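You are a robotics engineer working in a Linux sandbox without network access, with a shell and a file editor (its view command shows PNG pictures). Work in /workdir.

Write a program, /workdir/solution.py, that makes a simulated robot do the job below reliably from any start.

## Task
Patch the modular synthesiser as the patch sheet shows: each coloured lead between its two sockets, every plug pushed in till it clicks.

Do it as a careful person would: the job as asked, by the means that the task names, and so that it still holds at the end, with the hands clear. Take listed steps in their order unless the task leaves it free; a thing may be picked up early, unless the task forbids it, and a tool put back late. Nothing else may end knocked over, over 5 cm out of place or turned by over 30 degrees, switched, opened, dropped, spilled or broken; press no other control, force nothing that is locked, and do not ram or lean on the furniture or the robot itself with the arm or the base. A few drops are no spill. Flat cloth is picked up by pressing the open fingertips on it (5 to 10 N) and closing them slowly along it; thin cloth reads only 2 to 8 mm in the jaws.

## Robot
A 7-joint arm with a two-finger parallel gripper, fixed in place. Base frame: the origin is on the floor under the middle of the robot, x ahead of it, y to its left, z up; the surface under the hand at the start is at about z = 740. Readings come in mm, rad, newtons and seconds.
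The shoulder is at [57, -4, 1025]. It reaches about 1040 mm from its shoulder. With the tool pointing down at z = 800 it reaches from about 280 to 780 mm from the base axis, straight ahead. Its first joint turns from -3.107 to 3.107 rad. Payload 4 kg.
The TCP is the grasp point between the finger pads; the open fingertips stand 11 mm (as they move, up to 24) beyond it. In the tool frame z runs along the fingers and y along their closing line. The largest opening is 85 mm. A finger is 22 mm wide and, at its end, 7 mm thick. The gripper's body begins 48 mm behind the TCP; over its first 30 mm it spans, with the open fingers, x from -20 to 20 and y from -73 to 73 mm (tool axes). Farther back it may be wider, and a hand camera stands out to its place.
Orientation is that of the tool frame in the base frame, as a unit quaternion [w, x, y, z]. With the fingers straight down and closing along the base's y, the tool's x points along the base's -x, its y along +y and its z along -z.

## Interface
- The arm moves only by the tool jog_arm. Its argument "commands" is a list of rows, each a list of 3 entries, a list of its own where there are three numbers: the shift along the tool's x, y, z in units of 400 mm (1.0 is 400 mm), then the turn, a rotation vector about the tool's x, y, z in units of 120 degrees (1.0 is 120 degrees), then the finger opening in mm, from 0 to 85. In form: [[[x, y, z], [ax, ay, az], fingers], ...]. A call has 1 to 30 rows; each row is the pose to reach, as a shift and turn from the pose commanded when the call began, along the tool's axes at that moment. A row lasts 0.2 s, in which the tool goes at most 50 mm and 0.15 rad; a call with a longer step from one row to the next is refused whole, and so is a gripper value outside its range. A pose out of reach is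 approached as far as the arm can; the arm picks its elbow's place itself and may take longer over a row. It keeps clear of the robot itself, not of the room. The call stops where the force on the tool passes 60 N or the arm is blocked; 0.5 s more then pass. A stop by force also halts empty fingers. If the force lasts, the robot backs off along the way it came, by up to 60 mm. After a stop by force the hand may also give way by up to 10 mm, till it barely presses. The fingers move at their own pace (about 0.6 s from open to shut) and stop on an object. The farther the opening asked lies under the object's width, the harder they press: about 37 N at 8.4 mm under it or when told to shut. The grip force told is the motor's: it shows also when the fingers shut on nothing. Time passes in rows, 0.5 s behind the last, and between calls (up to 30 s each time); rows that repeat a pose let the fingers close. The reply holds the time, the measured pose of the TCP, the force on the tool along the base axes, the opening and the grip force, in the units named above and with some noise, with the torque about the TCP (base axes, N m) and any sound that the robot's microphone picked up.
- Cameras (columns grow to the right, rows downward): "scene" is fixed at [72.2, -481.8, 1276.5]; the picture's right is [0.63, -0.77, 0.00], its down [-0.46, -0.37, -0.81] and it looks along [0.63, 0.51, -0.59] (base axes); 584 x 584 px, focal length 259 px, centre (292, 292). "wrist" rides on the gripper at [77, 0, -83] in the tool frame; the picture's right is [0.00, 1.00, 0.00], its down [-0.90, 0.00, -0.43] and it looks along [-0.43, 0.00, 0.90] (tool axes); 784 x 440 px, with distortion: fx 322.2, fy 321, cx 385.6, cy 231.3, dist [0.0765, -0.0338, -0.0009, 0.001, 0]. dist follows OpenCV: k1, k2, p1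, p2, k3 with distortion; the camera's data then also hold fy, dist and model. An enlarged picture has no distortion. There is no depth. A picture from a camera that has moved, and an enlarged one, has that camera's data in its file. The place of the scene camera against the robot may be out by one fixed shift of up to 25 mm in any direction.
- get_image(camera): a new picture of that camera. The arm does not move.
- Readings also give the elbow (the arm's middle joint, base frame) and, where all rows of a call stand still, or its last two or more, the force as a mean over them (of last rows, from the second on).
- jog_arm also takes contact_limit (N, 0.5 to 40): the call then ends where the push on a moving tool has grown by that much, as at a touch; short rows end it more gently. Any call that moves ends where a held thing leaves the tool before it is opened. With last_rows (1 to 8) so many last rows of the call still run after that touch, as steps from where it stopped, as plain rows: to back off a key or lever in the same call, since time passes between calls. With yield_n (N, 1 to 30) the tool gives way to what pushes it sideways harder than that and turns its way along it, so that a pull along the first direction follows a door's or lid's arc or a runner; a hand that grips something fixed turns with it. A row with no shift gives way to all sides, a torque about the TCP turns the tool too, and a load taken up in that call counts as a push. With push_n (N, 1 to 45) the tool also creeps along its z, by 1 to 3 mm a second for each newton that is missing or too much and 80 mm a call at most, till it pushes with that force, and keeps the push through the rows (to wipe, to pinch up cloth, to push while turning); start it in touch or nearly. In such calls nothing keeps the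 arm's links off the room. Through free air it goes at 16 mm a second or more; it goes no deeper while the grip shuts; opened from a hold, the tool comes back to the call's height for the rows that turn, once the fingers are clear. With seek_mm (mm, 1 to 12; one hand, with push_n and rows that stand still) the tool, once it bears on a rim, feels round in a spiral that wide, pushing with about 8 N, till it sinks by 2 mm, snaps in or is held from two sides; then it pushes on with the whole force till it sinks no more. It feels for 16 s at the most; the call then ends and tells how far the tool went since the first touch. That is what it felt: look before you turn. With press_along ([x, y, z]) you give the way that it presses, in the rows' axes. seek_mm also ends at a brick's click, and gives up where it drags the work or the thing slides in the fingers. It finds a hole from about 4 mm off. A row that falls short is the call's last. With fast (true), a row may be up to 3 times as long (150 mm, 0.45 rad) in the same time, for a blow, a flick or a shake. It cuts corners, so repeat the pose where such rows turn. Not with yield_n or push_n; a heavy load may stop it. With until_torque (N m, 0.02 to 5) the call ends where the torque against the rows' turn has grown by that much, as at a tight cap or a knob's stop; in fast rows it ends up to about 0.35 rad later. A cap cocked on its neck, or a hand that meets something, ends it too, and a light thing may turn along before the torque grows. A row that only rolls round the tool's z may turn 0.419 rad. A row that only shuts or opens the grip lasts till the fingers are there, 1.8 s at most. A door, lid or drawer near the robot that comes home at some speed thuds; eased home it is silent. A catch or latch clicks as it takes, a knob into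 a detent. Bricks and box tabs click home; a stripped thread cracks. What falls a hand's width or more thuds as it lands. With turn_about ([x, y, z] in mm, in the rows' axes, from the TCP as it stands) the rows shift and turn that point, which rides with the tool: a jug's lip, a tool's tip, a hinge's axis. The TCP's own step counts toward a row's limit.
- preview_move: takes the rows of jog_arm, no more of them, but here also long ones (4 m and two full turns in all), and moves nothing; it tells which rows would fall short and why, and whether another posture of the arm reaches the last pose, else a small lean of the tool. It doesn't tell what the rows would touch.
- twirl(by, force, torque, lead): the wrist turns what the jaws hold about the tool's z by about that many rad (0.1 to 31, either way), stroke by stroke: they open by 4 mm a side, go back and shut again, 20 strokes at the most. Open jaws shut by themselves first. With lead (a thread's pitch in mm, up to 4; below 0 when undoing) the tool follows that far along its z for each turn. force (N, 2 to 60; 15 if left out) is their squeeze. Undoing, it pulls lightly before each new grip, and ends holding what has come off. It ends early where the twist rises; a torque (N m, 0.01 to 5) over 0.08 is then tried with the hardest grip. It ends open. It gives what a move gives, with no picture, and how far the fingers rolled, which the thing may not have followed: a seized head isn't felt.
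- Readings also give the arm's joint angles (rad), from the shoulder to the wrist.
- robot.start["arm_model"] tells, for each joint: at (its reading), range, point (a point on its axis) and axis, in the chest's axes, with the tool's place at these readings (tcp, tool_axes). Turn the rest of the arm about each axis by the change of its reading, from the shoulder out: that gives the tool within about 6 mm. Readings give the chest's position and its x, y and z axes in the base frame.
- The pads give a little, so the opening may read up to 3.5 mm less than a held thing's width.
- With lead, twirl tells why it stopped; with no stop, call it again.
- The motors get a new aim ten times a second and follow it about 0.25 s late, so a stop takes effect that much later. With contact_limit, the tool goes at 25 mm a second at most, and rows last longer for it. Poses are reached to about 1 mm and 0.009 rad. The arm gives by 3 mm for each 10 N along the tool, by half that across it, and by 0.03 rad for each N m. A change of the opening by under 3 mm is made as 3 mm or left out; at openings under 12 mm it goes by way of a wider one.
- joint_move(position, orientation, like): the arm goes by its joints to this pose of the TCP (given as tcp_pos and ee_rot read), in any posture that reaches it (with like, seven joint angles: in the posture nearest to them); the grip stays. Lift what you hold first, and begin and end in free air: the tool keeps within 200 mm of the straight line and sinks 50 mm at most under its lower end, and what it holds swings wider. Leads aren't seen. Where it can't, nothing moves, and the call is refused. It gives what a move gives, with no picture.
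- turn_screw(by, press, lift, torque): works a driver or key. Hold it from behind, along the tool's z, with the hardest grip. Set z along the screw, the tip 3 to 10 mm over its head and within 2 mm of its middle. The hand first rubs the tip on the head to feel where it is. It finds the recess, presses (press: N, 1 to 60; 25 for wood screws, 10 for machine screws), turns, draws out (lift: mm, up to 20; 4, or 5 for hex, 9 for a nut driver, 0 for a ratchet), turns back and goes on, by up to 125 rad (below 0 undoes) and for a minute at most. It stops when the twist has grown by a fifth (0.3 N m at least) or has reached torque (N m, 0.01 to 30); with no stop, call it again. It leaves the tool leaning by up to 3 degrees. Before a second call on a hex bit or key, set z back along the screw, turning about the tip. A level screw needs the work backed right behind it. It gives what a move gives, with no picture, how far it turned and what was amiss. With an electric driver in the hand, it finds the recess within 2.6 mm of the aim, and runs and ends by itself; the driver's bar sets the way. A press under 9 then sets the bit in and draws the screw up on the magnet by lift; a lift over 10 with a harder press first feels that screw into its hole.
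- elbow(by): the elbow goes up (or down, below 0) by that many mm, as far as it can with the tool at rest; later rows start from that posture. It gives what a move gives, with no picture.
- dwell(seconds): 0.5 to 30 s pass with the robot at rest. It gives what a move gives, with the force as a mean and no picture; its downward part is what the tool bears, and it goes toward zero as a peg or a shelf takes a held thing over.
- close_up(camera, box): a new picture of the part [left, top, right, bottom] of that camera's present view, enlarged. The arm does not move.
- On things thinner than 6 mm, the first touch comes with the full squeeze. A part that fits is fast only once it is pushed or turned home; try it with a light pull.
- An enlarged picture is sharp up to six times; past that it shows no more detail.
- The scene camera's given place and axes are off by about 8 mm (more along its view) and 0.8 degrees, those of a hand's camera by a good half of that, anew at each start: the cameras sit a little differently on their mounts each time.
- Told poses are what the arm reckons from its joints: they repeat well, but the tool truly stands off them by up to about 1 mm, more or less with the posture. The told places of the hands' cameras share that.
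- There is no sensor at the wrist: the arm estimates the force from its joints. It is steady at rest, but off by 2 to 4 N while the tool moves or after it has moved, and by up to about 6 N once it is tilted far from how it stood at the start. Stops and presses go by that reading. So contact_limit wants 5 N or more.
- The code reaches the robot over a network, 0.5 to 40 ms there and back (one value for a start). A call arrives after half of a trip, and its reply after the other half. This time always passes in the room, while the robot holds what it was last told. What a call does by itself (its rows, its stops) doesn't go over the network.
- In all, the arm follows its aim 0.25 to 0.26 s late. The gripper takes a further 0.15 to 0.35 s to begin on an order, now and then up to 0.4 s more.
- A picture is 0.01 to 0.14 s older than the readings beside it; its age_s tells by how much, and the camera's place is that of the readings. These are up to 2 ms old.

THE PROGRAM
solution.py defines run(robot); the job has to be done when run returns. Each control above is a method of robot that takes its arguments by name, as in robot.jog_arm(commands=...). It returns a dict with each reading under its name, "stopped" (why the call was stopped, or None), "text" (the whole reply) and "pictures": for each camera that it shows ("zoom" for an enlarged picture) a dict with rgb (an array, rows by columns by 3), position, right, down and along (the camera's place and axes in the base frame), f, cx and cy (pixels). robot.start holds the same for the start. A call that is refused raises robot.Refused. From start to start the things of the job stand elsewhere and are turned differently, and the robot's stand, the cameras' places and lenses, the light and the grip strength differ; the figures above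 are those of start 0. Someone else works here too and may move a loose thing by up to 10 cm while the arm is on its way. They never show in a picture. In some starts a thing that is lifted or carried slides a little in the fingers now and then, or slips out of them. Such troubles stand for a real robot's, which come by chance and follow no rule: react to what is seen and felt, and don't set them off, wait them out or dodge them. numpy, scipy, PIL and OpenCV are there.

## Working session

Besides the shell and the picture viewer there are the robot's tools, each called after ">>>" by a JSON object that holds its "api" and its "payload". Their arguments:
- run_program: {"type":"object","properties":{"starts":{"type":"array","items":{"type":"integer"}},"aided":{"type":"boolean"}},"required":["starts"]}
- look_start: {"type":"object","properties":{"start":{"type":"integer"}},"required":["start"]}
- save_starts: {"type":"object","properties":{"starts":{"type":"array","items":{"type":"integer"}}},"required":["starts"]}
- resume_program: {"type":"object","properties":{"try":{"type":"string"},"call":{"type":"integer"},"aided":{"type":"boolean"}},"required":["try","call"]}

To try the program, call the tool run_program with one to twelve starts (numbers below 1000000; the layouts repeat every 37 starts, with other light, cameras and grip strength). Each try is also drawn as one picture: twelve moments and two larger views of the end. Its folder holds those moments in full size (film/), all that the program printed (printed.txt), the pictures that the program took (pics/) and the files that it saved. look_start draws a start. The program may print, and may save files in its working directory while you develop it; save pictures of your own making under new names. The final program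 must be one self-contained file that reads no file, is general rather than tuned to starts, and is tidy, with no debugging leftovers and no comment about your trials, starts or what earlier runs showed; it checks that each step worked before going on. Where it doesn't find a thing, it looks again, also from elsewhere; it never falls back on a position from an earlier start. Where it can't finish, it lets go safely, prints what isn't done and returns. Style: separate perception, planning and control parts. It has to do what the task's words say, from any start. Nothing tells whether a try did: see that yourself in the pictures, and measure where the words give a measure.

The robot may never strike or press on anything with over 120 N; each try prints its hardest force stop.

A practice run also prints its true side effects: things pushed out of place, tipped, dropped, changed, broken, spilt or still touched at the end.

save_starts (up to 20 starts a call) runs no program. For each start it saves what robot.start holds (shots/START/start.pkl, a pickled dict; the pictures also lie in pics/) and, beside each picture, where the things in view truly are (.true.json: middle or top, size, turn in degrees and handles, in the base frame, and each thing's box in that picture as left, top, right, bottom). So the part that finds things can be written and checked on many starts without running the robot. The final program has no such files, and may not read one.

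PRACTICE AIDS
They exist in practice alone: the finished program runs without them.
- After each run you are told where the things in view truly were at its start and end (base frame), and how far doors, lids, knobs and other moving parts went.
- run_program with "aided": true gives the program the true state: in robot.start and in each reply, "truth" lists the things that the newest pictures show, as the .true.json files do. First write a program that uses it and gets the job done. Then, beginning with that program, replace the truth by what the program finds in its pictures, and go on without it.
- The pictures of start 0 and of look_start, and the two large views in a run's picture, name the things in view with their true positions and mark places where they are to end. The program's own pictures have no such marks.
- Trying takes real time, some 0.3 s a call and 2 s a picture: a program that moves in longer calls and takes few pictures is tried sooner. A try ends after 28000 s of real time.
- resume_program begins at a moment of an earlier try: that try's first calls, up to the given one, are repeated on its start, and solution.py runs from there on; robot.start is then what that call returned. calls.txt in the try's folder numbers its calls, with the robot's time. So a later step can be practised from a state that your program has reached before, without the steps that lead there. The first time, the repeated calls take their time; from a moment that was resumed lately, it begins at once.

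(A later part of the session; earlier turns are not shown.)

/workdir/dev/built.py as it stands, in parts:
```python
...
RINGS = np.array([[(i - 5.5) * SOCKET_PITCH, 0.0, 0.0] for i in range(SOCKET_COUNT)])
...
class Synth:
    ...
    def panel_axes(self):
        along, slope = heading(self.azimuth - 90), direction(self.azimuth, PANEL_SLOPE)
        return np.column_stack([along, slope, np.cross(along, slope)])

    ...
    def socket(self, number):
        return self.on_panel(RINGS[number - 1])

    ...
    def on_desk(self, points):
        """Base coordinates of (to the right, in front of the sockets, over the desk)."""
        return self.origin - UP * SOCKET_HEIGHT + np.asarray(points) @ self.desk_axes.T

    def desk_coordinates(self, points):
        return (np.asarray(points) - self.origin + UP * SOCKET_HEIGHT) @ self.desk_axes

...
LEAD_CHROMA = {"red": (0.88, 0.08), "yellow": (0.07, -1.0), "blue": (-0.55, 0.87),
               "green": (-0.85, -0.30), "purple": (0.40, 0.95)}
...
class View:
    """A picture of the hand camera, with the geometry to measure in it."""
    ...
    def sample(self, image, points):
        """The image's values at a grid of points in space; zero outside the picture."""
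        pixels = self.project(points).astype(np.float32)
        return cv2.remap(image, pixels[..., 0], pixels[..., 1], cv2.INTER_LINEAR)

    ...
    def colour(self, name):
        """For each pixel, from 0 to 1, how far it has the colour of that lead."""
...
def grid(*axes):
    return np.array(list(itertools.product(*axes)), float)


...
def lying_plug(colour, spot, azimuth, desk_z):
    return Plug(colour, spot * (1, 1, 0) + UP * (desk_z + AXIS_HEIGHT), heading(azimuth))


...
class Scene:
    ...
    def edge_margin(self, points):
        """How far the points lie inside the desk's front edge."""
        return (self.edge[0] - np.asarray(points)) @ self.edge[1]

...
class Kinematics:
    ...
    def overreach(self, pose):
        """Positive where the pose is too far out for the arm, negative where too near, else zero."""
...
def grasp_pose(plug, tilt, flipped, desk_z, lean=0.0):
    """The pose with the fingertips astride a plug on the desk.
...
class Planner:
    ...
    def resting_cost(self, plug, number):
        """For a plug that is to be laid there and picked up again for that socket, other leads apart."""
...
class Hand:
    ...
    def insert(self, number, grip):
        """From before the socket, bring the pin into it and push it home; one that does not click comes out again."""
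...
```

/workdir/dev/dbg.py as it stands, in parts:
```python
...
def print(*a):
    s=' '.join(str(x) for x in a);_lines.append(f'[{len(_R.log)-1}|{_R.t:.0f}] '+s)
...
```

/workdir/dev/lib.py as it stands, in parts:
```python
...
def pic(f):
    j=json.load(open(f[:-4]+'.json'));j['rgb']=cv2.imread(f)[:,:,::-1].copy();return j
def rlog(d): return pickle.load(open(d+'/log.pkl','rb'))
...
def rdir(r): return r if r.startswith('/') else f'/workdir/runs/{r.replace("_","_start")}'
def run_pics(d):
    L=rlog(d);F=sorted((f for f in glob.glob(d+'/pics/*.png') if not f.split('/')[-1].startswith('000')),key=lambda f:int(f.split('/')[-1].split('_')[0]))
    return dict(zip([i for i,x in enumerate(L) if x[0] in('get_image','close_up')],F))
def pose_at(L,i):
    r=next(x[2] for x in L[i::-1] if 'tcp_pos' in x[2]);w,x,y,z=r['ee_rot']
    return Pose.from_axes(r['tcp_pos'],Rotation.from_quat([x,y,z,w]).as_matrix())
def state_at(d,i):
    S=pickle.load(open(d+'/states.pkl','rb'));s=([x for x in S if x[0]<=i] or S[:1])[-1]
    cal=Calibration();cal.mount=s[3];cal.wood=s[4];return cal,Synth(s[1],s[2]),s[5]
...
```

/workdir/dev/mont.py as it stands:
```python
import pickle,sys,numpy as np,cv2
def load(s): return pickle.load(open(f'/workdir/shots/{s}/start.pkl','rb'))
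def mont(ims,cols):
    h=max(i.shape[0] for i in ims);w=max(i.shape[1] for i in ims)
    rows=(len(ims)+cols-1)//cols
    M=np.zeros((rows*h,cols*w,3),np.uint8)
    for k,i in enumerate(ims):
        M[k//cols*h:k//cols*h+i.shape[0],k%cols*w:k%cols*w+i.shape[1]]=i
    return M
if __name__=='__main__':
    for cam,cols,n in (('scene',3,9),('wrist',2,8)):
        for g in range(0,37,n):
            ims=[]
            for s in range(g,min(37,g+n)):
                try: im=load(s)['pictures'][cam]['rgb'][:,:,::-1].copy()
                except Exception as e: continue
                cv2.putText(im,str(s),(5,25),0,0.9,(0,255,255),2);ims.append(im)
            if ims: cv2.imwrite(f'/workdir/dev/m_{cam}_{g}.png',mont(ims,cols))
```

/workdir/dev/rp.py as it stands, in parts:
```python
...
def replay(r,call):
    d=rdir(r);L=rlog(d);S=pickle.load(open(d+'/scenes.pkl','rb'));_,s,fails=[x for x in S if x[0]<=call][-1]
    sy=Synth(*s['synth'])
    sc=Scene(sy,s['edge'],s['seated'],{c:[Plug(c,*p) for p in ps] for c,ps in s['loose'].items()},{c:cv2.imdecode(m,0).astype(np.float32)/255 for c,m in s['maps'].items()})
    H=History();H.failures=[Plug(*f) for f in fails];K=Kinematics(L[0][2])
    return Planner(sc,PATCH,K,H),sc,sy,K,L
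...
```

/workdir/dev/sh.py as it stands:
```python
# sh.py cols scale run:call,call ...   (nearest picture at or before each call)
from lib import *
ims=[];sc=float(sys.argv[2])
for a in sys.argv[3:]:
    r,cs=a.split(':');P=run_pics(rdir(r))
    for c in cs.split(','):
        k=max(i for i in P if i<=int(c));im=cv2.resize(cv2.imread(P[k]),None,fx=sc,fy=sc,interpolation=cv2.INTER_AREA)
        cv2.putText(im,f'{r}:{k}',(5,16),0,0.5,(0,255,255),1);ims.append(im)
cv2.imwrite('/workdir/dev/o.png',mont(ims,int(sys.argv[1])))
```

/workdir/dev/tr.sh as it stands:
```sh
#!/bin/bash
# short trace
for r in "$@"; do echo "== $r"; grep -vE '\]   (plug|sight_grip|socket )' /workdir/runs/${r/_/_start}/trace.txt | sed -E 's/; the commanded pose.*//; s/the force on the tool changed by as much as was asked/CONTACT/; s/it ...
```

View /workdir/dev/o.png

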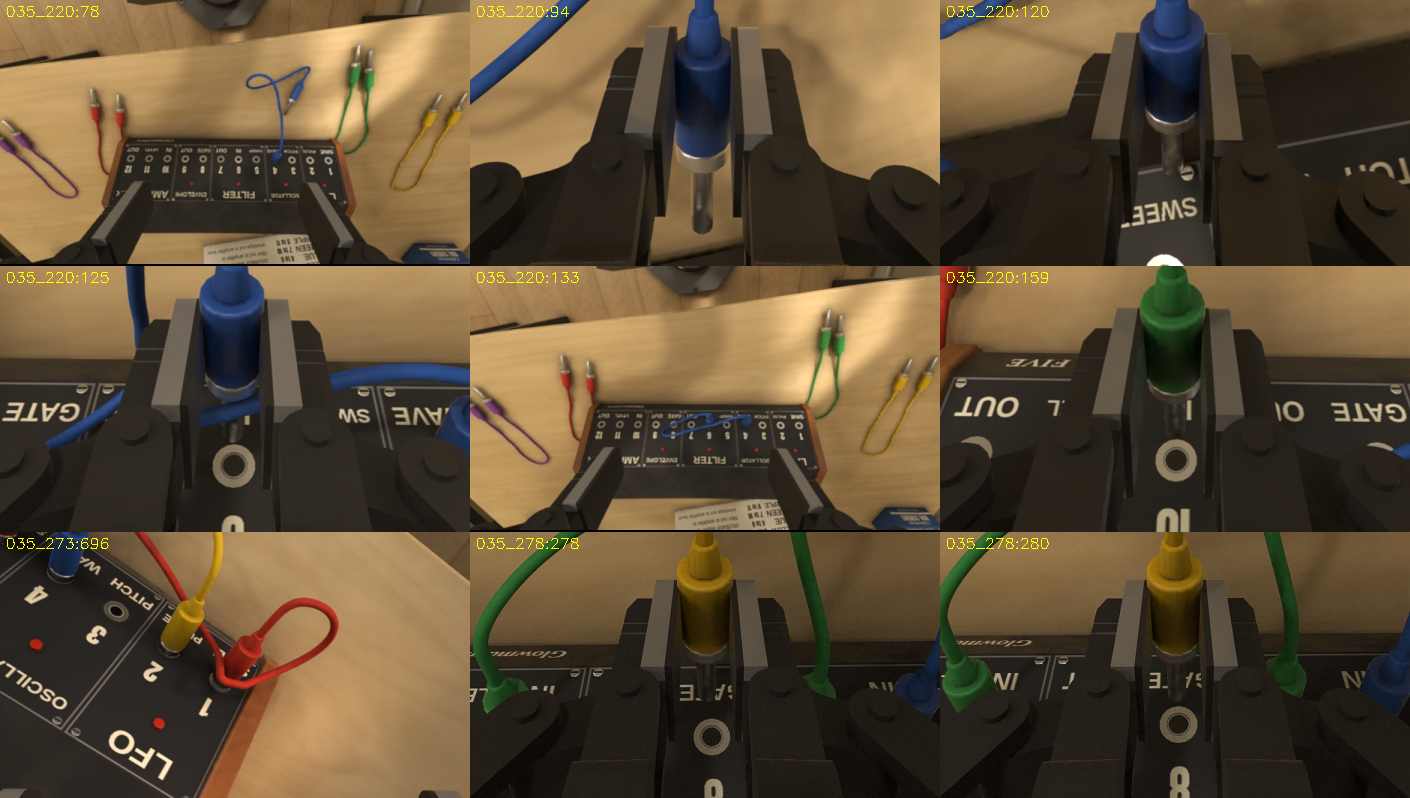

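```bash
cd /workdir/dev && ./tr.sh 035_273 | cut -c1-150 | tail -52; python - <<'E'
from lib import *
L=rlog(rdir('035_278'))
print(L[282][2]['text'][:900])
from scipy.spatial.transform import Rotation as R
import glob,pickle
rows=[]
for d in sorted(glob.glob('/workdir/runs/03[0-5]_*')):
    try: L=pickle.load(open(d+'/log.pkl','rb'))
    except Exception: continue
    prev=None
    for i,(n,kw,r) in enumerate(L):
        if n=='jog_arm' and 'push_n' in kw and prev is not None:
            q=lambda x:R.from_quat(np.roll(x['ee_rot'],-1))
            rows.append((np.degrees((q(prev).inv()*q(r)).magnitude()),d[-12:],i,'seek_mm' in kw,np.round(prev['joint angles'],2),np.round(r['joint angles'],2)[3],round(r['t']-prev['t'],1),np.linalg.norm(r['ft_force']).round()))
        if 'ee_rot' in r: prev=r
rows.sort(key=lambda x:-x[0])
print(len(rows),np.percentile([r[0] for r in rows],[50,90,99]))
for r in rows[:8]: print(*r)
print(sorted([(round(r[5],2),r[1],r[2]) for r in rows if r[3]],key=lambda x:abs(x[0]))[:12])
E
```

```text
[259|704]   socket_gap 1 red 1.3
[263|714] make green@[-277 6 7.] az178 tilt14.0 f1 l0 -> [-295 114 7.] turn-80 
[276|752]   lowered short by 3.5
[284|766]  ~ CONTACT
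[284|766] bring_back
[287|771] Setback: CONTACT
[297|796]   socket_gap 1 red 1.5
[301|806]   loop green 14 off 29
[301|806] unhook  green -1
[301|806] hop -1 [15 -5.] [15 -1.]
[309|840]  ~ CONTACT
[311|844]  ~ the held thing left the tool
[311|844] Setback: the end of the case did not stay lifted
[321|865]   socket_gap 1 red -0.1
[325|874]   loop green -9 off 20
[325|874] unhook  green -1
[325|874] hop -1 [33 -8.] [36 44.]
[329|887]  ~ CONTACT
[331|893]  ~ the held thing left the tool
[331|893] Setback: the end of the case did not stay lifted
[341|915]   socket_gap 1 red 1.1
[345|923] make green@[-309 47 7.] az150 tilt0.0 f0 l0 -> [-351 4 7.] turn0 
[373|1003]   socket_gap 1 red 0.7
[377|1012] make green@[-357 21 7.] az139 tilt18.0 f0 l0 -> 7 park[268 67.] turn-139 bend1 
[417|1139]   socket_gap 1 red 0.4
[417|1139] make green@[169 99 7.] az-60 tilt18.0 f0 l0 -> 10 turn60 
[455|1242]   socket_gap 1 red 0.7
[459|1251] make yellow@[-425 11 7.] az165 tilt0.0 f0 l0 -> [-367 27 7.] turn0 
[477|1298]   lowered short by 2.6
[491|1339]   socket_gap 1 red 0.6
[495|1348] make yellow@[-370 29 7.] az168 tilt18.0 f0 l0 -> 8 park[364 67.] turn-168 bend1 
[535|1478]   socket_gap 1 red 1.0
[535|1478] make yellow@[222 101 7.] az-55 tilt18.0 f0 l0 -> 2 turn55 
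[564|1548]   socket_gap 1 red 1.6
[568|1557] make purple@[390 -80 7.] az-145 tilt18.0 f0 l0 -> 9 park[340 67.] turn145 bend-1 
[593|1647]  ~ went: [12.3, 13.1, -15.7] | sank
[594|1648] push_home 9
[598|1657]  ~ CONTACT
[598|1657]   draw_out False
[612|1698]   socket_gap 1 red 1.7
[616|1715]   socket_gap 9 purple 3.6
[616|1715] press_again 9 3.6
[621|1738] push_home 9
[634|1768]   socket_gap 1 red 0.7
[638|1785]   socket_gap 9 purple 3.1
[638|1785] unplug 9 3.1 
[644|1812]   draw_out True
[644|1812] lay_down  9 [-1.4  0 18.8] th22.0 None
[659|1844]   socket_gap 1 red 1.1
[659|1844] make purple@[193 98 7.] az-74 tilt18.0 f0 l0 -> 11 turn74 
[696|1948]   socket_gap 1 red 1.8
[696|1948] Patched: red 1 to 5, yellow 2 to 8, blue 4 to 6, green 7 to 10, purple 9 to 11
t: 842.2
tcp_pos: [645.0, 8.7, 823.6]
ee_rot: [-0.241, 0.075, 0.967, 0.022]
ft_force: [-4.5, 1.5, 4.6]
mean force: [-7.21, 2.18, 4.37]
moment: [-0.06, 0.18, -0.01]
width: 14.5
finger_force: 30.5
joint angles: [0.049, 1.398, 0.815, 0.211, 2.307, -2.086, -0.061]
elbow: [474.9, 13.1, 1092.9]
out of reach, approached as far as the arm can: row 10 (row 10: joint 6 at its end (1 is at the shoulder); short by 0.0 mm and 0.0 rad)
joints allow a turn about the tool's z of: [0.0, 0.0]
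the tool went since the first touch: [19.7, -3.3, -12.2]
chest position: [-0.1, -0.1, 1024.7]
chest axes: [[1.0, -0.0001, 0.0002], [0.0001, 1.0, 0.0], [-0.0002, 0.0, 1.0]]
heard: snap
stops so far: 1, the hardest at 87 N
stopped in row 10: the force on the tool passed its limit at 87 N (the readings are from after the stop); the commanded pose is now the measured one
481 [ 6.68  9.73 10.17]
10.387320868234864 033_start209 133 True [-0.09  0.75 -0.93  1.83 -2.54 -1.03 -0.92] 1.57 6.4 5.0
10.297186349410133 033_start210 196 True [-0.28  0.87 -0.97  1.7  -2.54 -1.26 -0.69] 1.41 6.6 3.0
10.296023823817226 034_start220 125 True [-0.87  0.79 -0.9   1.8  -2.53 -1.22 -0.41] 1.54 6.6 5.0
10.257388312703448 033_start129 171 True [-0.72  0.65 -0.53  1.78 -2.79 -1.1  -0.2 ] 1.5 5.8 3.0
10.194487563355297 035_start273 64 True [ 0.82  0.88 -0.6   1.38  0.28  1.28  2.42] 1.05 6.6 3.0
10.167217724743045 033_start198 246 True [-0.83  0.9  -0.97  1.64 -2.51 -1.31 -0.63] 1.34 5.9 1.0
10.103452599144154 033_start210 43 True [ 0.81  0.86  1.03  1.71  2.51 -1.34  0.59] 1.41 6.7 6.0
10.090648936387248 033_start215 159 True [-0.21  0.75 -0.27  1.52  0.13  1.22  2.88] 1.2 6.2 2.0
[(np.float64(0.03), '033_start188', 249), (np.float64(0.03), '034_start222', 266), (np.float64(0.04), '034_start224', 231), (np.float64(0.04), '033_start188', 180), (np.float64(0.05), '035_start262', 403), (np.float64(0.05), '034_start221', 266), (np.float64(0.05), '033_start188', 370), (np.float64(0.05), '033_start188', 281), (np.float64(0.05), '033_start188', 90), (np.float64(0.05), '034_start223', 378), (np.float64(0.05), '033_start188', 65), (np.float64(0.05), '035_start262', 64)]
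```

```bash
cd /workdir/dev && ./tr.sh 035_273 | cut -c1-150 | head -42; grep -c . /dev/null; for f in /workdir/runs/03[0-5]_*/trace.txt; do n=$(grep -c "draw_out" $f); [ $n -gt 0 ] && echo -n "$(basename $(dirname $f)):$n "; done; echo; for f in /workdir/runs/03[0-5]_*/trace.txt; do n=$(grep -c "heard: snap" $f); tail -1 $f | grep -q Patched && [ $n -ne 10 ] && echo -n "$(basename $(dirname $f)):$n "; done
```

```text
== 035_273
[18|53]   loop red -11 off None
[18|53] unhook  red 1
[18|53] hop 1 [-35 40.] [-32 -8.]
[26|86]  ~ CONTACT
[42|136]   loop red 24 off 29
[42|136] make blue@[79 88 7.] az-71 tilt18.0 f0 l0 -> 6 park[-268 100.] turn71 draw[-77 306.] bend-1 
[55|174]  ~ heard: thud
[70|229] make blue@[-191 106 7.] az62 tilt18.0 f0 l0 -> 4 turn-62 
[99|290]   loop red 25 off 29
[99|290] make red@[271 58 7.] az-171 tilt14.0 f0 l0 -> 5 park[-304 100.] turn171 draw[499 80.] bend1 
[128|382] make red@[-90 111 7.] az106 tilt18.0 f0 l0 -> 1 turn-106 
[152|444]  ~ went: [12.3, 10.2, -9.3] | sank
[153|445] push_home 1
[157|454]  ~ CONTACT
[157|454]   draw_out False
[167|475]   socket_gap 1 red 2.9
[167|475] press_again 1 2.9
[175|503]  ~ CONTACT
[175|503]   lowered short by 8.9
[176|505] push_home 1
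[190|535]   socket_gap 1 red 3.0
[194|545] unplug 1 3.0 
[198|558]   lowered short by 2.5
[199|561] Setback: the fingers did not get hold of the plug in socket 1
[209|581]   socket_gap 1 red 3.0
[209|581] press_again 1 3.0
[214|593] Setback: the fingers did not get hold of the plug in socket 1
[217|600]  ~ the held thing left the tool
[227|618]   socket_gap 1 red 0.9
[231|628] make green@[-292 -37 7.] az161 tilt26.0 f1 l0 -> [-310 71 7.] turn0 
[259|704]   socket_gap 1 red 1.3
[263|714] make green@[-277 6 7.] az178 tilt14.0 f1 l0 -> [-295 114 7.] turn-80 
[276|752]   lowered short by 3.5
[284|766]  ~ CONTACT
[284|766] bring_back
[287|771] Setback: CONTACT
[297|796]   socket_gap 1 red 1.5
[301|806]   loop green 14 off 29
[301|806] unhook  green -1
[301|806] hop -1 [15 -5.] [15 -1.]
[309|840]  ~ CONTACT
0
033_start209:1 034_start222:1 034_start223:1 034_start236:2 034_start241:3 035_start220:17 035_start273:3 
033_start209:11 034_start223:11 035_start273:9 
```

```bash
cd /workdir/dev && rm -f o.png; python sh.py 3 0.6 035_273:124,146,151,164,166,226,592,614,616 034_222:1 >/dev/null; grep -B12 -m1 draw_out /workdir/runs/034_start222/trace.txt | cut -c1-120 | grep -E "make|push_home"; grep -B12 draw_out /workdir/runs/034_start236/trace.txt | cut -c1-120| grep -E "make|push_home|unplug"; grep -B12 draw_out /workdir/runs/033_start209/trace.txt | cut -c1-120| grep -E "make|push_home|unplug"; grep -B12 draw_out /workdir/runs/034_start241/trace.txt | cut -c1-120| grep -E "make|push_home|unplug"
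```

```text
[267|774] push_home 11
[205|582] make yellow@[-337.   76.    7.] az174 tilt18.0 f0 l0 -> 2 park[148.  81.] turn-174 bend1 
[232|672] push_home 2
[255|732] push_home 2
[268|760] unplug 2 3.2 
[199|658] make blue@[ 78. 119.   7.] az-68 tilt0.0 f0 l0 -> [ 19. 108.   7.] parkNone turn-40 
[229|735] unplug 4 0.1 
[262|858] make purple@[407.  17.   7.] az158 tilt14.0 f0 l0 -> 9 park[340. 100.] turn-158 bend-1 
[288|941] push_home 9
[451|1381] make red@[260. 136.   7.] az-157 tilt18.0 f0 l0 -> 5 park[-304.  100.] turn157 draw[546. 231.] bend-1 
[479|1489] push_home 5
[545|1643] make yellow@[-376.  191.    7.] az-169 tilt18.0 f0 l0 -> 2 park[-472.  100.] turn169 bend-1 
[571|1724] push_home 2Traceback (most recent call last):
  File "/workdir/dev/sh.py", line 7, in <module>
    k=max(i for i in P if i<=int(c));im=cv2.resize(cv2.imread(P[k]),None,fx=sc,fy=sc,interpolation=cv2.INTER_AREA)
ValueError: max() iterable argument is empty
```

View /workdir/dev/o.png

```text
The path /workdir/dev/o.png does not exist. Please provide a valid path.
```

```bash
cd /workdir/dev && rm -f o.png; python sh.py 3 0.6 035_273:124,146,151,164,166,592,614,616 034_222:265 034_236:231,244 034_241:287,478,570
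```

```text
(no output)
```

View /workdir/dev/o.png

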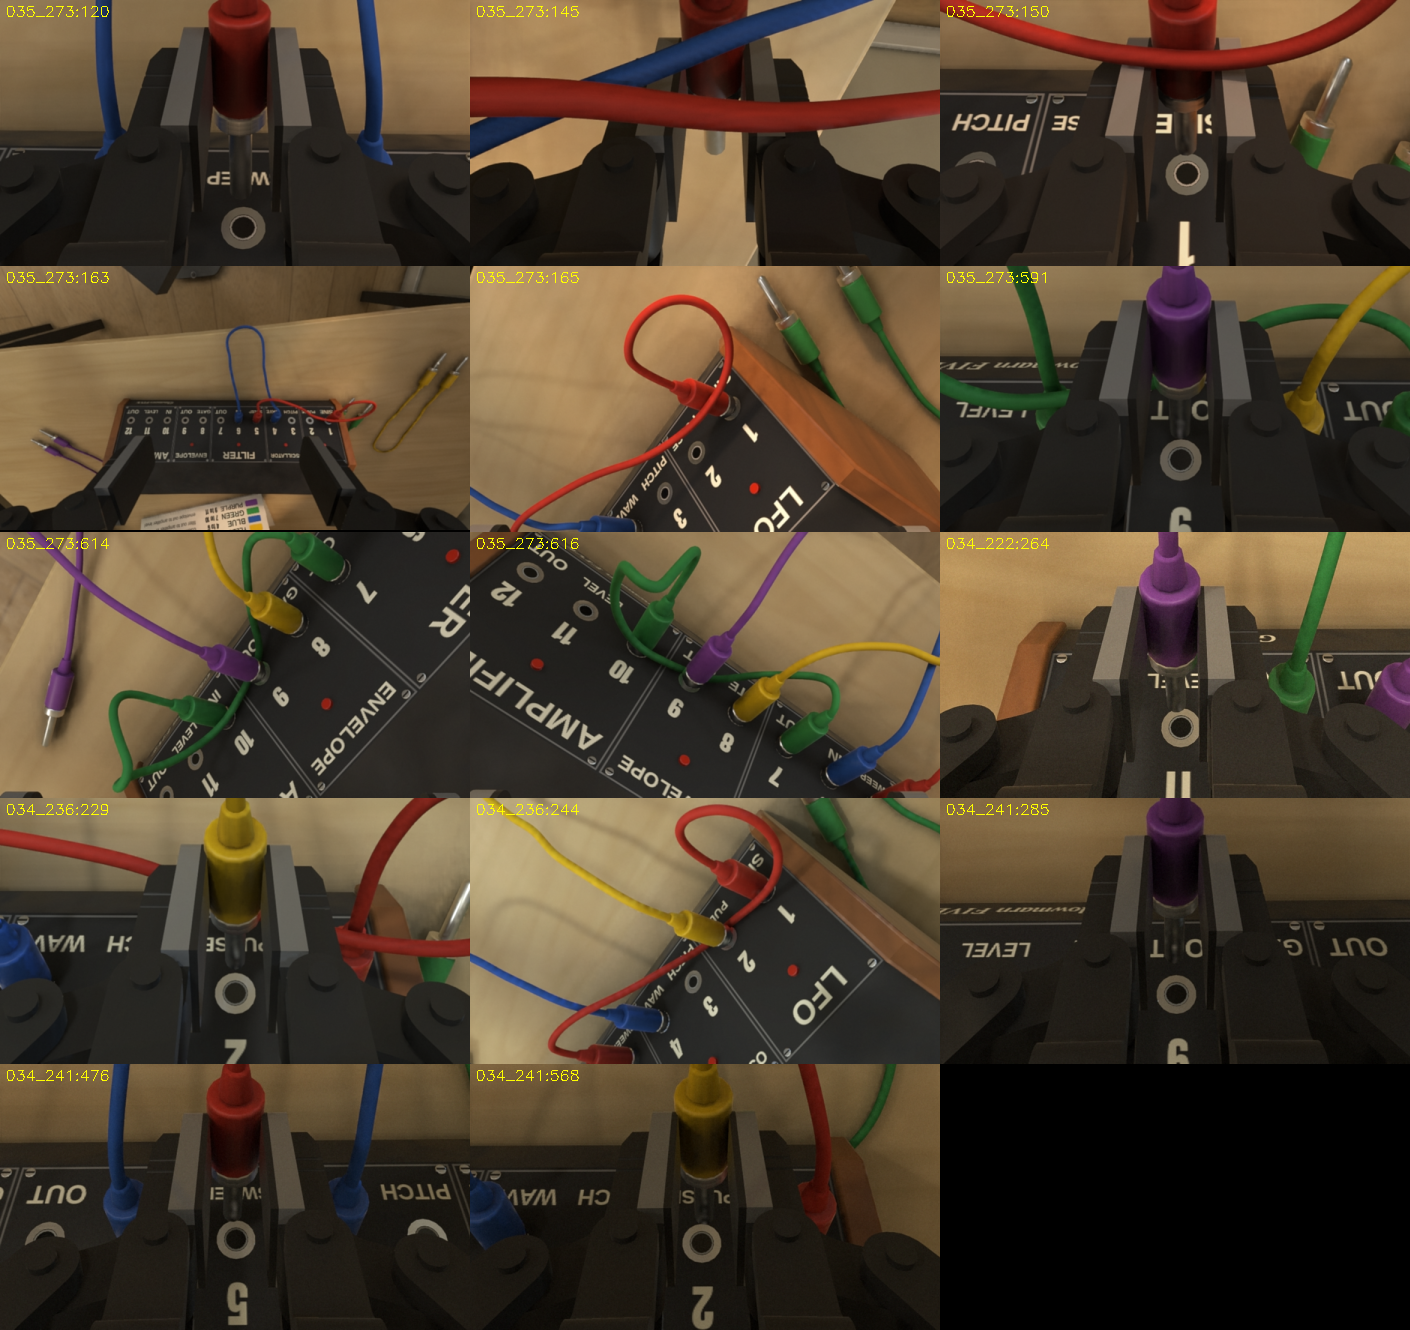

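```bash
cd /workdir/dev && cp -r src src_v9 && cat src/60_choice.py; cat rp.py lib.py | cut -c1-220
```

```text
# =============================================================================
# Planning: which plug goes where next
# =============================================================================

INSERTING_TILTS, STRETCHING_TILTS = (18.0, 22.0, 14.0, 27.0), (32.0, 37.0)
SHIFTING_TILTS, STRETCHING_LEANS = (0.0, 14.0, -14.0, 26.0, -26.0, -38.0, 38.0, -50.0), (7.0, -7.0, 12.0, -12.0)
LOOP_FRONT = 185.0
SHIFT_COST = 3.5

# A cord that lies round a foot of the case is left with so much slack.  The foot is set so far outside its
# loop; for that the case goes back by no more than so much, and slides a short way if that will do.
LOOP_SLACK, FOOT_CLEARANCE, ROOM_BEHIND = 55.0, 25.0, 75.0
SHORT_SLIDE, LONG_SLIDE = 18, 60

# A twin touches down so much nearer to the first socket than the cord is long, and the cord then springs
# back.  It comes to rest (so far aside of that socket, turned so far from the sockets' way) when it is laid
# on the side to which the cord bends, and when it is laid against the bend.
PARK_SLACK = 100.0
TWIN_WITH_BEND, TWIN_AGAINST_BEND = (185.0, 66.0), (115.0, 83.0)

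# Places beside a plug, as (behind the shoulder, aside): between the jaws, under the fingers, and the room
# that a laid plug wants.
JAW_PRINT = grid(np.arange(6, 33, 2), (-12, -10, -8, 8, 10, 12))
FINGER_PRINT = grid(np.arange(6, 37, 2), (-25, -22, -19, -16, -13, -10, 10, 13, 16, 19, 22, 25))
PLUG_ROOM = grid(np.arange(-40, 71, 4), np.arange(-36, 37, 4))


def beside(plug, pattern):
    return plug.point(pattern[:, 0]) + heading(plug.azimuth + 90) * pattern[:, 1:]


def cheapest(options, most=None):
    """The (cost, option) pairs whose cost is finite, the cheapest first."""
    return sorted((option for option in options if option[0] < math.inf), key=lambda option: option[0])[:most]


@dataclass(frozen=True)
class Parking:
    """A way to begin a lead: its first socket, and the side, place and room for the twin."""
    socket: int
    side: int
    spot: np.ndarray
    room: np.ndarray


class History:
    """What has been tried: the plugs and hops that failed, each lead's shifts, and the parkings by socket and side."""

    def __init__(self):
        self.failures = []
        self.case_slips = 0
        self.shifts = collections.Counter()
        self.parks = collections.Counter()

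    def note(self, move, synth):
        if move.socket is None:
            self.shifts[move.plug.colour] += 1
        elif move.park is not None:
            self.parks[move.socket, np.sign(synth.desk_coordinates(move.park)[0] - RINGS[move.socket - 1, 0])] += 1


def bend_side(plug, twin):
    """The side (1 right, -1 left) to which the cord bends, as seen along the plug."""
    return math.copysign(1, (twin.place - plug.place) @ heading(plug.azimuth - 90))


class Planner:
    """Chooses the next move in a scene. Costs are in no unit; 1 is a small drawback."""

    def __init__(self, scene, patch, kinematics, history):
        self.scene, self.synth = scene, scene.synth
        self.patch = patch
        self.kinematics = kinematics
        self.history = history
        self.waiting = frozenset(colour for colour in patch if len(self.free_sockets(colour)) == 2)
        for name in ("inserting_tilts", "parkings", "lead_cost", "first_cost", "order_cost"):
            setattr(self, name, functools.lru_cache(maxsize=None)(getattr(self, name)))

    def free_sockets(self, colour):
        return [number for number in self.patch[colour] if number not in self.scene.seated]

    def pairs(self, colour):
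        """Each loose plug of that lead, with the other one (or itself, where there is none)."""
        plugs = self.scene.loose[colour]
        return list(zip(plugs, plugs[::-1]))

    # ---- single plugs

    def can_grasp(self, plug, tilt, flipped=False, lean=0.0):
        pose = grasp_pose(plug, tilt, flipped, self.synth.desk_z, lean)
        return (not self.kinematics.overreach(pose) and not self.kinematics.overreach(pose.shifted(UP * 30))
                and clears_things(pose, GRASP_OPENING, self.synth, 5.0))

    def shifting_grasps(self, plug):
        """The (tilt, flipped, lean) with which a plug can be taken, leaning only where it must."""
        def possible(leans):
            return [(tilt, flipped, lean) for lean, tilt, flipped in itertools.product(leans, SHIFTING_TILTS, (False, True))
                    if self.can_grasp(plug, tilt, flipped, lean)]

        return possible((0.0,)) or possible(STRETCHING_LEANS)

    def inserting_tilts(self, colour, number):
        """The tilts with which a plug may be taken off the desk for that socket, with some reach to spare."""
        def reaches(tilt):
            grip = level.in_tool(grasp_pose(level, tilt, False, 0))
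            return not any(self.kinematics.overreach(holding(grip, self.synth.plug_at(number, colour, gap)))
                           for gap in (-12, STANDOFF))

        level = lying_plug(colour, np.zeros(3), 0, 0)
        tilts = list(filter(reaches, INSERTING_TILTS)) or filter(reaches, STRETCHING_TILTS)
        return sorted(tilts, key=lambda tilt: not reaches(tilt - 3))

    def grasping_tilts(self, plug, number):
        return [tilt for tilt in self.inserting_tilts(plug.colour, number) if self.can_grasp(plug, tilt)]

    def last_moves(self, plug, number):
        """The moves of a lead's second plug to its socket, turning it so that the cord does not wind round it."""
        first = next(other for other in self.patch[plug.colour] if other != number)
        side = math.copysign(90, self.synth.desk_coordinates(plug.place)[0] - RINGS[first - 1, 0])
        turn = side + wrap(self.synth.azimuth - plug.azimuth - side)
        goal = self.synth.plug_at(number, plug.colour, STANDOFF)
        return [Move(plug, tilt, False, goal, turn, number) for tilt in self.grasping_tilts(plug, number)[:3]]

    def gets_home(self, plug, number):
        return any(rehearsed(move, self.synth, self.kinematics) for move in self.last_moves(plug, number)[:2])

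    def lying_there(self, colour, waiting):
        """The other leads that lie as they were seen, once only these are still waiting."""
        return [other for other in self.patch if other != colour and (other in waiting or other not in self.waiting)]

    def grasp_cost(self, plug, waiting):
        """For what lies between the jaws and under the fingers."""
        others = self.lying_there(plug.colour, waiting)
        points = beside(plug, FINGER_PRINT)
        return (0.5 * max(0.0, BODY_RADIUS + 1 - self.scene.plug_distance(points, [plug]))
                + 20 * self.scene.covered(points, others).mean()
                + 30 * self.scene.covered(beside(plug, JAW_PRINT), others).mean())

    def resting_cost(self, plug, number):
        """For a plug that is to be laid there and picked up again for that socket, other leads apart."""
        ends = plug.point([-PIN_LENGTH, BOOT_END])
        edge, case = self.scene.edge_margin(ends).min(), self.synth.case_distance(ends).min()
        if edge < 10 or case < 25:
            return math.inf
        strays = [lying_plug(plug.colour, plug.place + heading(way) * 25, plug.azimuth + turn, self.synth.desk_z)
                  for way, turn in ((0, 20), (90, -20), (180, -20), (270, 20))]
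        awkward = sum(not self.grasping_tilts(stray, number) for stray in strays)
        return max(0.0, 55 - edge) / 10 + max(0.0, 55 - case) / 15 + 1.2 * awkward

    def crowding_cost(self, colour, room, waiting):
        """For laying a plug in that room, among leads of which these are still on the desk and the rest fitted."""
        right, front, _ = self.synth.desk_coordinates(room).T
        cost = 25 * self.scene.covered(room, self.lying_there(colour, waiting)).mean()
        for other in set(self.patch) - {colour} - waiting:
            low, high = sorted(RINGS[np.array(self.patch[other]) - 1, 0])
            cost += 12 * np.mean((right > low - 15) & (right < high + 15) & (front < LOOP_FRONT))
        return cost

    def laying_cost(self, plug, number):
        return self.resting_cost(plug, number) + self.crowding_cost(plug.colour, beside(plug, PLUG_ROOM), self.waiting)

    # ---- the order of the leads

    def parkings(self, colour, bend):
        """The ways to lay the twin of a lead whose cord bends to that side, with their costs."""
        synth, options = self.synth, []
        for (first, second), side in itertools.product(itertools.permutations(self.patch[colour]), (1, -1)):
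            right = RINGS[first - 1, 0]
            touch = right + side * (CORD_LENGTH[colour] - PARK_SLACK)
            front = np.clip(self.scene.edge_margin(synth.on_desk((touch, 0, 0))) - 75, 50, 100)
            aside, turn = TWIN_WITH_BEND if side == bend else TWIN_AGAINST_BEND
            twin = lying_plug(colour, synth.on_desk((right + side * aside, 42 + 0.75 * front, 0)),
                              synth.azimuth - side * turn, synth.desk_z)
            room = synth.on_desk(grid(np.linspace(right + side * (aside - 65), touch + side * 15, 40),
                                      front + np.arange(-30, 61, 4), (0,)))
            cost = (min(self.resting_cost(twin, second), 12.0) + 4.0 * (not self.gets_home(twin, second))
                    + 3.0 * (side * (second - first) < 0) + 1.0 * (side != bend) + 6.0 * self.history.parks[first, side])
            options.append((cost, Parking(first, side, synth.on_desk((touch, front, 0)), room)))
        return options

    def parking_costs(self, colour, bend, waiting):
        """The ways to lay the twin among the leads, of which these are still on the desk."""
        return [(cost + self.crowding_cost(colour, parking.room, waiting), parking)
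                for cost, parking in self.parkings(colour, bend)]

    def lead_cost(self, colour, other):
        """For fitting a lead while the other is on the desk: for lifting it from under that, or burying that."""
        low, high = sorted(RINGS[np.array(self.patch[colour]) - 1, 0])
        loop = self.synth.on_desk(grid(np.arange(low - 15, high + 16, 3), np.arange(30, LOOP_FRONT, 3), (0,)))
        return min(self.scene.covered(loop, [other]).sum() / 25, 6.0) + 8.0 * self.scene.lies_under(colour, other)

    def first_cost(self, colour, waiting):
        """The cost of fitting the waiting leads, this one first and the rest in their best order."""
        rest = waiting - {colour}
        own = min((cost + self.grasp_cost(plug, rest) + SHIFT_COST * (not self.grasping_tilts(plug, parking.socket))
                   for plug, twin in self.pairs(colour)
                   for cost, parking in self.parking_costs(colour, bend_side(plug, twin), rest)), default=0.0)
        return own + sum(self.lead_cost(colour, other) for other in rest) + self.order_cost(rest)

    def order_cost(self, waiting):
        return min((self.first_cost(colour, waiting) for colour in waiting), default=0.0)

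    def lead_order(self):
        """The waiting leads, the best one to begin with first."""
        failed = [plug.colour for plug in self.history.failures[-4:]]
        return sorted(self.waiting, key=lambda colour: (
            self.first_cost(colour, self.waiting) + 3.0 * max(0, failed.count(colour) - 1), colour))

    # ---- moves

    def draws(self, twin):
        """The places, the best first, to which a plug may be drawn to get its cord out from under the case."""
        entries = self.scene.entries(twin.colour)
        if not entries:
            return [None]
        middle = np.mean(entries, axis=0)
        core = np.clip(middle, (70 - CASE_HALF_WIDTH, 70 - CASE_BACK, 0), (CASE_HALF_WIDTH - 70, CASE_FRONT - 70, 0))
        outward = azimuth_of(self.synth.desk_axes @ (middle - core))
        return [twin.point(BOOT_END) + heading(outward + turn) * CORD_LENGTH[twin.colour] * share + UP * 110
                for share, turn in ((0.8, 0), (0.8, -25), (0.8, 25), (0.55, 0))]

    def first_moves(self, plug, twin, bend):
        """The moves that begin a lead with that plug, with their costs."""
        turn, draws = wrap(self.synth.azimuth - plug.azimuth), self.draws(twin)
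        for cost, parking in self.parking_costs(plug.colour, bend, self.waiting):
            goal = self.synth.plug_at(parking.socket, plug.colour, STANDOFF)
            for (i, tilt), (j, draw) in itertools.product(enumerate(self.grasping_tilts(plug, parking.socket)[:2]),
                                                          enumerate(draws)):
                yield cost + 0.5 * (i + j), Move(plug, tilt, False, goal, turn, parking.socket, twin, parking.spot, draw)

    def inserting_moves(self, plug, twin, bend):
        """The moves of a plug straight to a socket, with their costs."""
        sockets = self.free_sockets(plug.colour)
        if len(sockets) == 2:
            return list(self.first_moves(plug, twin, bend))
        return [(0.3 * i + max(0.0, abs(move.turn) - 130) / 15, move)
                for i, move in enumerate(self.last_moves(plug, sockets[0]))]

    def moves_to(self, plug, goals):
        """Moves of the plug to these (cost, goal) on the desk, with their costs."""
        number = self.free_sockets(plug.colour)[0]
        grasps = self.shifting_grasps(plug)
        goals = [(cost, goal) for cost, goal in goals if grasps and self.scene.edge_margin(goal.place) > 30
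                 and self.scene.plug_distance(goal.point([-PIN_LENGTH, 0, GRIP_POINT, BOOT_END]), [plug]) > 32]
        for cost, goal in cheapest((cost + self.laying_cost(goal, number), goal) for cost, goal in goals):
            usable = itertools.islice((grasp for grasp in grasps if self.can_grasp(goal, *grasp[:2])), 3)
            yield [(cost + 0.5 * rank, Move(plug, tilt, flipped, goal, wrap(goal.azimuth - plug.azimuth), lean=lean))
                   for rank, (tilt, flipped, lean) in enumerate(usable)]

    def shifting_goals(self, plug):
        """Places near a plug at which it could be picked up for a socket, with their costs."""
        colour = plug.colour
        anchors = [self.synth.socket(number) for number in self.patch[colour] if number in self.scene.seated]
        for distance, way, turn in grid((60, 110, 160, 230), np.arange(0, 360, 30), (0, -40, 40, -80, 80)):
            goal = lying_plug(colour, plug.place + heading(way) * distance, plug.azimuth + turn, self.synth.desk_z)
            tethered = all(np.linalg.norm(goal.point(BOOT_END) - anchor) < CORD_LENGTH[colour] - 60 for anchor in anchors)
            if tethered and self.can_grasp(goal, INSERTING_TILTS[1]):
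                yield SHIFT_COST + 2.5 * self.history.shifts[colour] + (distance - 60) / 60 + abs(turn) / 50, goal

    def best_shift(self, plug, twin, bound):
        """The move to a better place that costs least with the move to a socket after it, if under the bound."""
        best, bend, found = (bound, None), bend_side(plug, twin), 0
        for moves in itertools.islice(self.moves_to(plug, self.shifting_goals(plug)), 50):
            if moves and moves[0][0] < best[0] and found < 6:
                goal = moves[0][1].goal
                sequel, _ = self.first_possible(self.inserting_moves(goal, twin, bend), best[0] - moves[0][0], 4)
                cost, move = self.first_possible(moves, best[0] - sequel) if sequel < math.inf else (sequel, None)
                if move:
                    best, found = (cost + sequel, move), found + 1
        return best if best[1] else (math.inf, None)

    def first_possible(self, moves, bound=math.inf, most=24):
        """The cheapest of the moves under the bound that the arm gets through, with its cost."""
        for cost, move in cheapest(moves, most):
            move = rehearsed(move, self.synth, self.kinematics) if cost < bound else None
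            if move:
                return cost, move
        return math.inf, None

    def best_move(self, colour):
        """The best move of a plug of that lead, or None."""
        options = []
        for plug, twin in self.pairs(colour):
            failures = sum(np.linalg.norm(failed.place - plug.place) < 20 for failed in self.history.failures)
            own = self.grasp_cost(plug, self.waiting) + 2.0 * failures
            cost, move = self.first_possible(self.inserting_moves(plug, twin, bend_side(plug, twin)))
            options.append((own + cost + 2.0 * failures, move, own, plug, twin))
        best = min((option[:2] for option in options), key=lambda option: option[0], default=(math.inf, None))
        for _, _, own, plug, twin in options:
            if best[0] > own + SHIFT_COST:
                cost, shift = self.best_shift(plug, twin, best[0] - own)
                best = (own + cost, shift) if shift else best
        return best[1]

    def next_move(self):
        """The best move towards beginning a lead, or None."""
        return next(filter(None, map(self.best_move, self.lead_order())), None)

    def laying_path(self, colour, number, tether, tilt, pose, joints):
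        """The corners by which a plug that is held before that socket is laid down within reach of its tether."""
        synth, goals = self.synth, []
        for aside, front, turn in grid((0, -50, 50, -100, 100), (90, 115, 140), (0, -30, 30)):
            spot = synth.on_desk((RINGS[number - 1, 0] + aside, front, 0))
            goal = lying_plug(colour, spot, synth.azimuth + turn, synth.desk_z)
            if tether is None or 100 < np.linalg.norm(spot - tether) < CORD_LENGTH[colour] - 50:
                goals.append((self.laying_cost(goal, number) + abs(aside) / 60 + abs(turn) / 40, goal))
        for (_, goal), more_tilt in itertools.product(cheapest(goals, 8), (0, 15, 30)):
            end = grasp_pose(goal, tilt + more_tilt, False, synth.desk_z).shifted(UP * 3).turned_near(pose.azimuth)
            corners = [self.kinematics.within_reach(corner.at_height(synth.desk_z + CARRY_HEIGHT))
                       for corner in (pose, end)] + [end]
            path = fine_path(self.kinematics, pose, corners, 40)[1:]
            if not self.kinematics.overreach(end) and clear_path(synth, path) and self.kinematics.follow(joints, path):
                return corners
        return None

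    # ---- the case

    def shortening_move(self, colour, side):
        """A move that takes up most of the slack of a cord that lies round that foot of the case, or None."""
        foot, plugs = self.synth.foot(side), self.scene.loose[colour]
        slack = CORD_LENGTH[colour] - LOOP_SLACK - sum(math.dist(plug.point(BOOT_END), foot) for plug in plugs)
        moves = []
        for plug, twin in self.pairs(colour) if slack > 30 else []:
            way, length = azimuth_of(plug.place - foot), math.dist(plug.place, foot)
            apart = math.copysign(1, wrap(way - azimuth_of(twin.place - foot)))
            own, goals = self.grasp_cost(plug, self.waiting), []
            for swing, share, turn in grid(np.arange(0, 91, 10), (1, 0.75, 0.5), (1, 0.5)):
                goal = lying_plug(colour, foot + heading(way + apart * swing) * (length + slack * share),
                                  way + apart * swing * turn, self.synth.desk_z)
                swept = np.linspace(foot, np.linspace(plug.place, goal.point(-PIN_LENGTH), 30), 60).reshape(-1, 3)
                others = self.scene.covered(swept, self.lying_there(colour, self.waiting)).mean()
                goals.append((own + swing / 25 + 8 * (1 - share) + 60 * others, goal))
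            moves += itertools.chain(*itertools.islice(self.moves_to(plug, goals), 10))
        return self.first_possible(moves)[1]

    def hop_goals(self, side, most_slide):
        """The stands, with their costs, to which a hop by that end may go: with no front foot put in a loop of cord.

        A swing is easier than a slide, and a push than a pull, as the inner finger bears only on the cheek's lip.
        """
        synth = self.synth
        ends = [plug.point([-PIN_LENGTH, 0, BOOT_END]) for plugs in self.scene.loose.values() for plug in plugs]
        ends = np.vstack([synth.on_desk((0, LOOP_FRONT, 0)), *ends])
        loops = [loop for loop in map(self.scene.hidden_loop, self.waiting) if loop is not None]
        round_foot = grid(np.arange(-40, 41, 4), np.arange(-40, 41, 4), (0,))
        for drawn, back in grid(np.arange(-most_slide, most_slide + 1, 3), np.arange(-72, 73, 4)):
            goal = synth.moved(side, drawn, back)
            if all(distance_outside(loop, goal.foot(side)) > FOOT_CLEARANCE
                   and distance_outside(loop, goal.foot(-side)) > min(distance_outside(loop, synth.foot(-side)) - 5, 15)
                   for loop in loops):
                effort = max(-0.7 * drawn, (1.3 + 2 * self.history.case_slips) * drawn) + 0.1 * abs(back)
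                crowding = np.minimum(synth.case_distance(ends), 40) - goal.case_distance(ends)
                cords = self.scene.covered(goal.foot(-side) + round_foot, self.waiting).mean()
                yield effort + 0.1 * max(0.0, crowding.max()) ** 2 + 500 * cords, goal

    def best_hop(self, sides, stand, weight, most_slide=LONG_SLIDE):
        """The (side, goal) of a hop by one of those ends, or None; the weight is for staying near that stand."""
        options = [(cost + weight * goal.distance_from(stand), (side, goal))
                   for side in sides for cost, goal in self.hop_goals(side, most_slide)
                   if stand.desk_coordinates(goal.foot(side, FOOT_BACK))[1] > FOOT_BACK - ROOM_BEHIND]
        return cheapest(options)[0][1] if options else None
from lib import *
import offplan
PATCH=offplan.PATCH
def replay(r,call):
    d=rdir(r);L=rlog(d);S=pickle.load(open(d+'/scenes.pkl','rb'));_,s,fails=[x for x in S if x[0]<=call][-1]
    sy=Synth(*s['synth'])
    sc=Scene(sy,s['edge'],s['seated'],{c:[Plug(c,*p) for p in ps] for c,ps in s['loose'].items()},{c:cv2.imdecode(m,0).astype(np.float32)/255 for c,m in s['maps'].items()})
    H=History();H.failures=[Plug(*f) for f in fails];K=Kinematics(L[0][2])
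    return Planner(sc,PATCH,K,H),sc,sy,K,L
def explain(move,sy,K):
    grasp=move.grasp(sy.desk_z);grip=move.plug.in_tool(grasp);entry=overhead(K,grasp,sy.desk_z)
    ps=K.postures(entry);print(offplan.fmt(sy,replace(move,posture=np.ones(7))),'postures',len(ps))
    for j in ps:
        st=move.stages(sy,K,grasp,grip);j0=j
        path=fine_path(K,entry,[*close_looks(K,grasp,sy),grasp,*itertools.chain(*st.values())],40)
        if move.socket: path+=resampled([path[-1],path[-1].shifted(sy.inward*STANDOFF)],40)
        for i,p in enumerate(path):
            n=K.step(j,p);ok=clears_things(p,PLUG_WIDTH,sy,1.0)
            if n is None or not ok: print('   ',j0,'|',i,len(path),'clear',ok,sy.desk_coordinates(p.place).round(),round(p.azimuth-sy.azimuth),round(p.tilt),round(p.lean),j);break
            j=n
        else: print('   ',j0,'ok')
import glob,pickle,json,time,sys
_src=''.join(open(f).read() for f in sorted(glob.glob('/workdir/dev/src/*.py')))
open('/workdir/dev/built.py','w').write(_src)
sys.path.insert(0,'/workdir/dev')
from built import *
from mont import mont,load
np.set_printoptions(suppress=True,precision=2,linewidth=170)
def things(s):
    T={}
    for c in ('scene','wrist'):
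        for t in json.load(open(f'/workdir/shots/{s}/pics/000_{c}.true.json'))['things']: T[(t['name'],tuple(t['centre']))]=t
    return list(T.values())
def true_plug(t):
    a=direction(t['yaw']-90,t['tilt']-90);return Plug(t['name'].split()[0],np.array(t['centre'])-14*a,a)
def true_synth(T):
    for t in T:
        if t['name'].startswith('mod'): return Synth(np.array(t['centre'])-61.6*heading(t['yaw']+90)-7*UP,t['yaw']+90)
def pic(f):
    j=json.load(open(f[:-4]+'.json'));j['rgb']=cv2.imread(f)[:,:,::-1].copy();return j
def rlog(d): return pickle.load(open(d+'/log.pkl','rb'))
def run_views(d,cal,kind='wrist'):
    return [View(pic(f),cal) for f in sorted(glob.glob(f'{d}/pics/*_{kind}.png'))]
def survey_of(d):
    cal=Calibration();V=run_views(d,cal)[:7]
    sy=next(s for s in map(find_synth,V) if s)
    for reach in (9,3.5,3.5): sy,m=fit_synth(V,sy,reach,10,True)
    cal.learn_wood(V,sy);return cal,V,sy
def rdir(r): return r if r.startswith('/') else f'/workdir/runs/{r.replace("_","_start")}'
def run_pics(d):
    L=rlog(d);F=sorted((f for f in glob.glob(d+'/pics/*.png') if not f.split('/')[-1].startswith('000')),key=lambda f:int(f.split('/')[-1].split('_')[0]))
    return dict(zip([i for i,x in enumerate(L) if x[0] in('get_image','close_up')],F))
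def pose_at(L,i):
    r=next(x[2] for x in L[i::-1] if 'tcp_pos' in x[2]);w,x,y,z=r['ee_rot']
    return Pose.from_axes(r['tcp_pos'],Rotation.from_quat([x,y,z,w]).as_matrix())
def state_at(d,i):
    S=pickle.load(open(d+'/states.pkl','rb'));s=([x for x in S if x[0]<=i] or S[:1])[-1]
    cal=Calibration();cal.mount=s[3];cal.wood=s[4];return cal,Synth(s[1],s[2]),s[5]
def view_at(d,i): return View(pic(run_pics(d)[i]),state_at(d,i)[0])
def truth_at(L,i):
    T=L[i][2].get('truth',[]);return T['things'] if isinstance(T,dict) else T
```

```bash
cd /workdir/dev && cat > t2.py <<'E'
from lib import *
import re
def scores(V,sy,n):
    a=np.radians(np.arange(0,360,15))
    pts=sy.socket(n)+np.array([[r*np.cos(t),r*np.sin(t),h] for r in (8,11,14) for t in a for h in (3,)])@sy.panel_axes.T
    S={c:np.array([v.sample(v.colour(c),pts[None])[0] for v in V]) for c in LEAD_CHROMA}
    return {c[0]:(round(float(s.min(axis=0).mean()),2),round(float(s.mean()),2)) for c,s in S.items() if s.mean()>0.005}
for r in ('035_220','035_273','034_236','033_209','034_241'):
    d=rdir(r);P=run_pics(d);seen=collections.Counter()
    for l in open(d+'/trace.txt'):
        m=re.match(r'\[(\d+)\|\d+\]   socket_gap (\d+) (\w+) (\S+)',l)
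        if m:
            c,n=int(m[1]),int(m[2]);seen[n]+=1
            if seen[n]>3: continue
            ks=[k for k in P if k<=c][-2:]
            cal,sy,_=state_at(d,c+4);V=[View(pic(P[k]),cal) for k in ks]
            print(r,c,n,m[3],m[4],scores(V,sy,n))
E
python t2.py
python - <<'E'
import sys;sys.path.insert(0,'/workdir/dev')
from rp import *
pl,sc,sy,K,L=replay('035_220',460)
pose=pose_at(L,460);j=np.array(L[460][2]['joint angles'])
print(sy.desk_coordinates(pose.place),pose.tilt,j,sc.edge_margin(sy.on_desk((54,0,0))))
for aside, front, turn in grid((0, -50, 50, -100, 100), (90, 115, 140), (0,)):
    spot = sy.on_desk((RINGS[7, 0] + aside, front, 0));goal = lying_plug('yellow', spot, sy.azimuth + turn, sy.desk_z)
    end=grasp_pose(goal,22,False,sy.desk_z)
    print(aside,front,round(np.linalg.norm(spot-sy.socket(2))),round(pl.resting_cost(goal,8),1),[K.overreach(grasp_pose(goal,t,False,sy.desk_z))for t in (22,37,52,7,-8)])
E
```

```text
035_220 200 7 green -1.1 {'b': (0.0, 0.02), 'g': (0.15, 0.26)}
035_220 241 6 blue -0.5 {'b': (0.34, 0.47)}
035_220 337 6 blue -0.5 {'b': (0.32, 0.45)}
035_220 376 6 blue -1.2 {'b': (0.32, 0.46)}
035_220 424 8 yellow 5.0 {'y': (0.14, 0.24), 'b': (0.21, 0.23)}
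035_220 446 8 yellow 3.3 {'y': (0.15, 0.24), 'b': (0.21, 0.24)}
035_220 480 8 yellow 3.7 {'y': (0.14, 0.24), 'b': (0.22, 0.23)}
035_273 167 1 red 2.9 {'r': (0.21, 0.27)}
035_273 190 1 red 3.0 {'r': (0.23, 0.37)}
035_273 209 1 red 3.0 {'r': (0.2, 0.31)}
035_273 616 9 purple 3.6 {'g': (0.06, 0.14), 'p': (0.15, 0.25)}
035_273 638 9 purple 3.1 {'g': (0.07, 0.14), 'p': (0.16, 0.25)}
034_236 246 2 yellow 4.3 {'r': (0.1, 0.14), 'y': (0.22, 0.36)}
034_236 268 2 yellow 3.2 {'r': (0.08, 0.13), 'y': (0.16, 0.25)}
034_241 302 9 purple 17.5 {'p': (0.0, 0.02)}
034_241 493 5 red 20.5 {}
034_241 589 2 yellow 3.1 {'y': (0.15, 0.27)}
[ 54.36  67.09 125.35] -13.2118852667518 [-0.86  0.71 -1.08  1.98  0.62  1.13  2.48] 198.2667848611945
0.0 90.0 241 inf [-1, -1, -1, -1, 0]
0.0 115.0 251 5.7 [-1, -1, -1, -1, 0]
0.0 140.0 264 6.7 [-1, -1, -1, -1, 0]
-50.0 90.0 197 inf [-1, -1, -1, -1, 0]
-50.0 115.0 210 5.7 [-1, -1, -1, -1, 0]
-50.0 140.0 225 6.1 [-1, -1, -1, -1, 0]
50.0 90.0 287 inf [-1, -1, -1, -1, 0]
50.0 115.0 295 5.7 [-1, -1, -1, -1, 0]
50.0 140.0 306 7.3 [-1, -1, -1, -1, 0]
-100.0 90.0 157 inf [-1, -1, -1, -1, 0]
-100.0 115.0 173 5.7 [-1, -1, -1, -1, 0]
-100.0 140.0 191 5.5 [-1, -1, -1, -1, 0]
100.0 90.0 333 inf [-1, -1, -1, 0, 0]
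100.0 115.0 341 6.3 [-1, -1, -1, -1, 0]
100.0 140.0 350 7.9 [-1, -1, -1, -1, 0]
```

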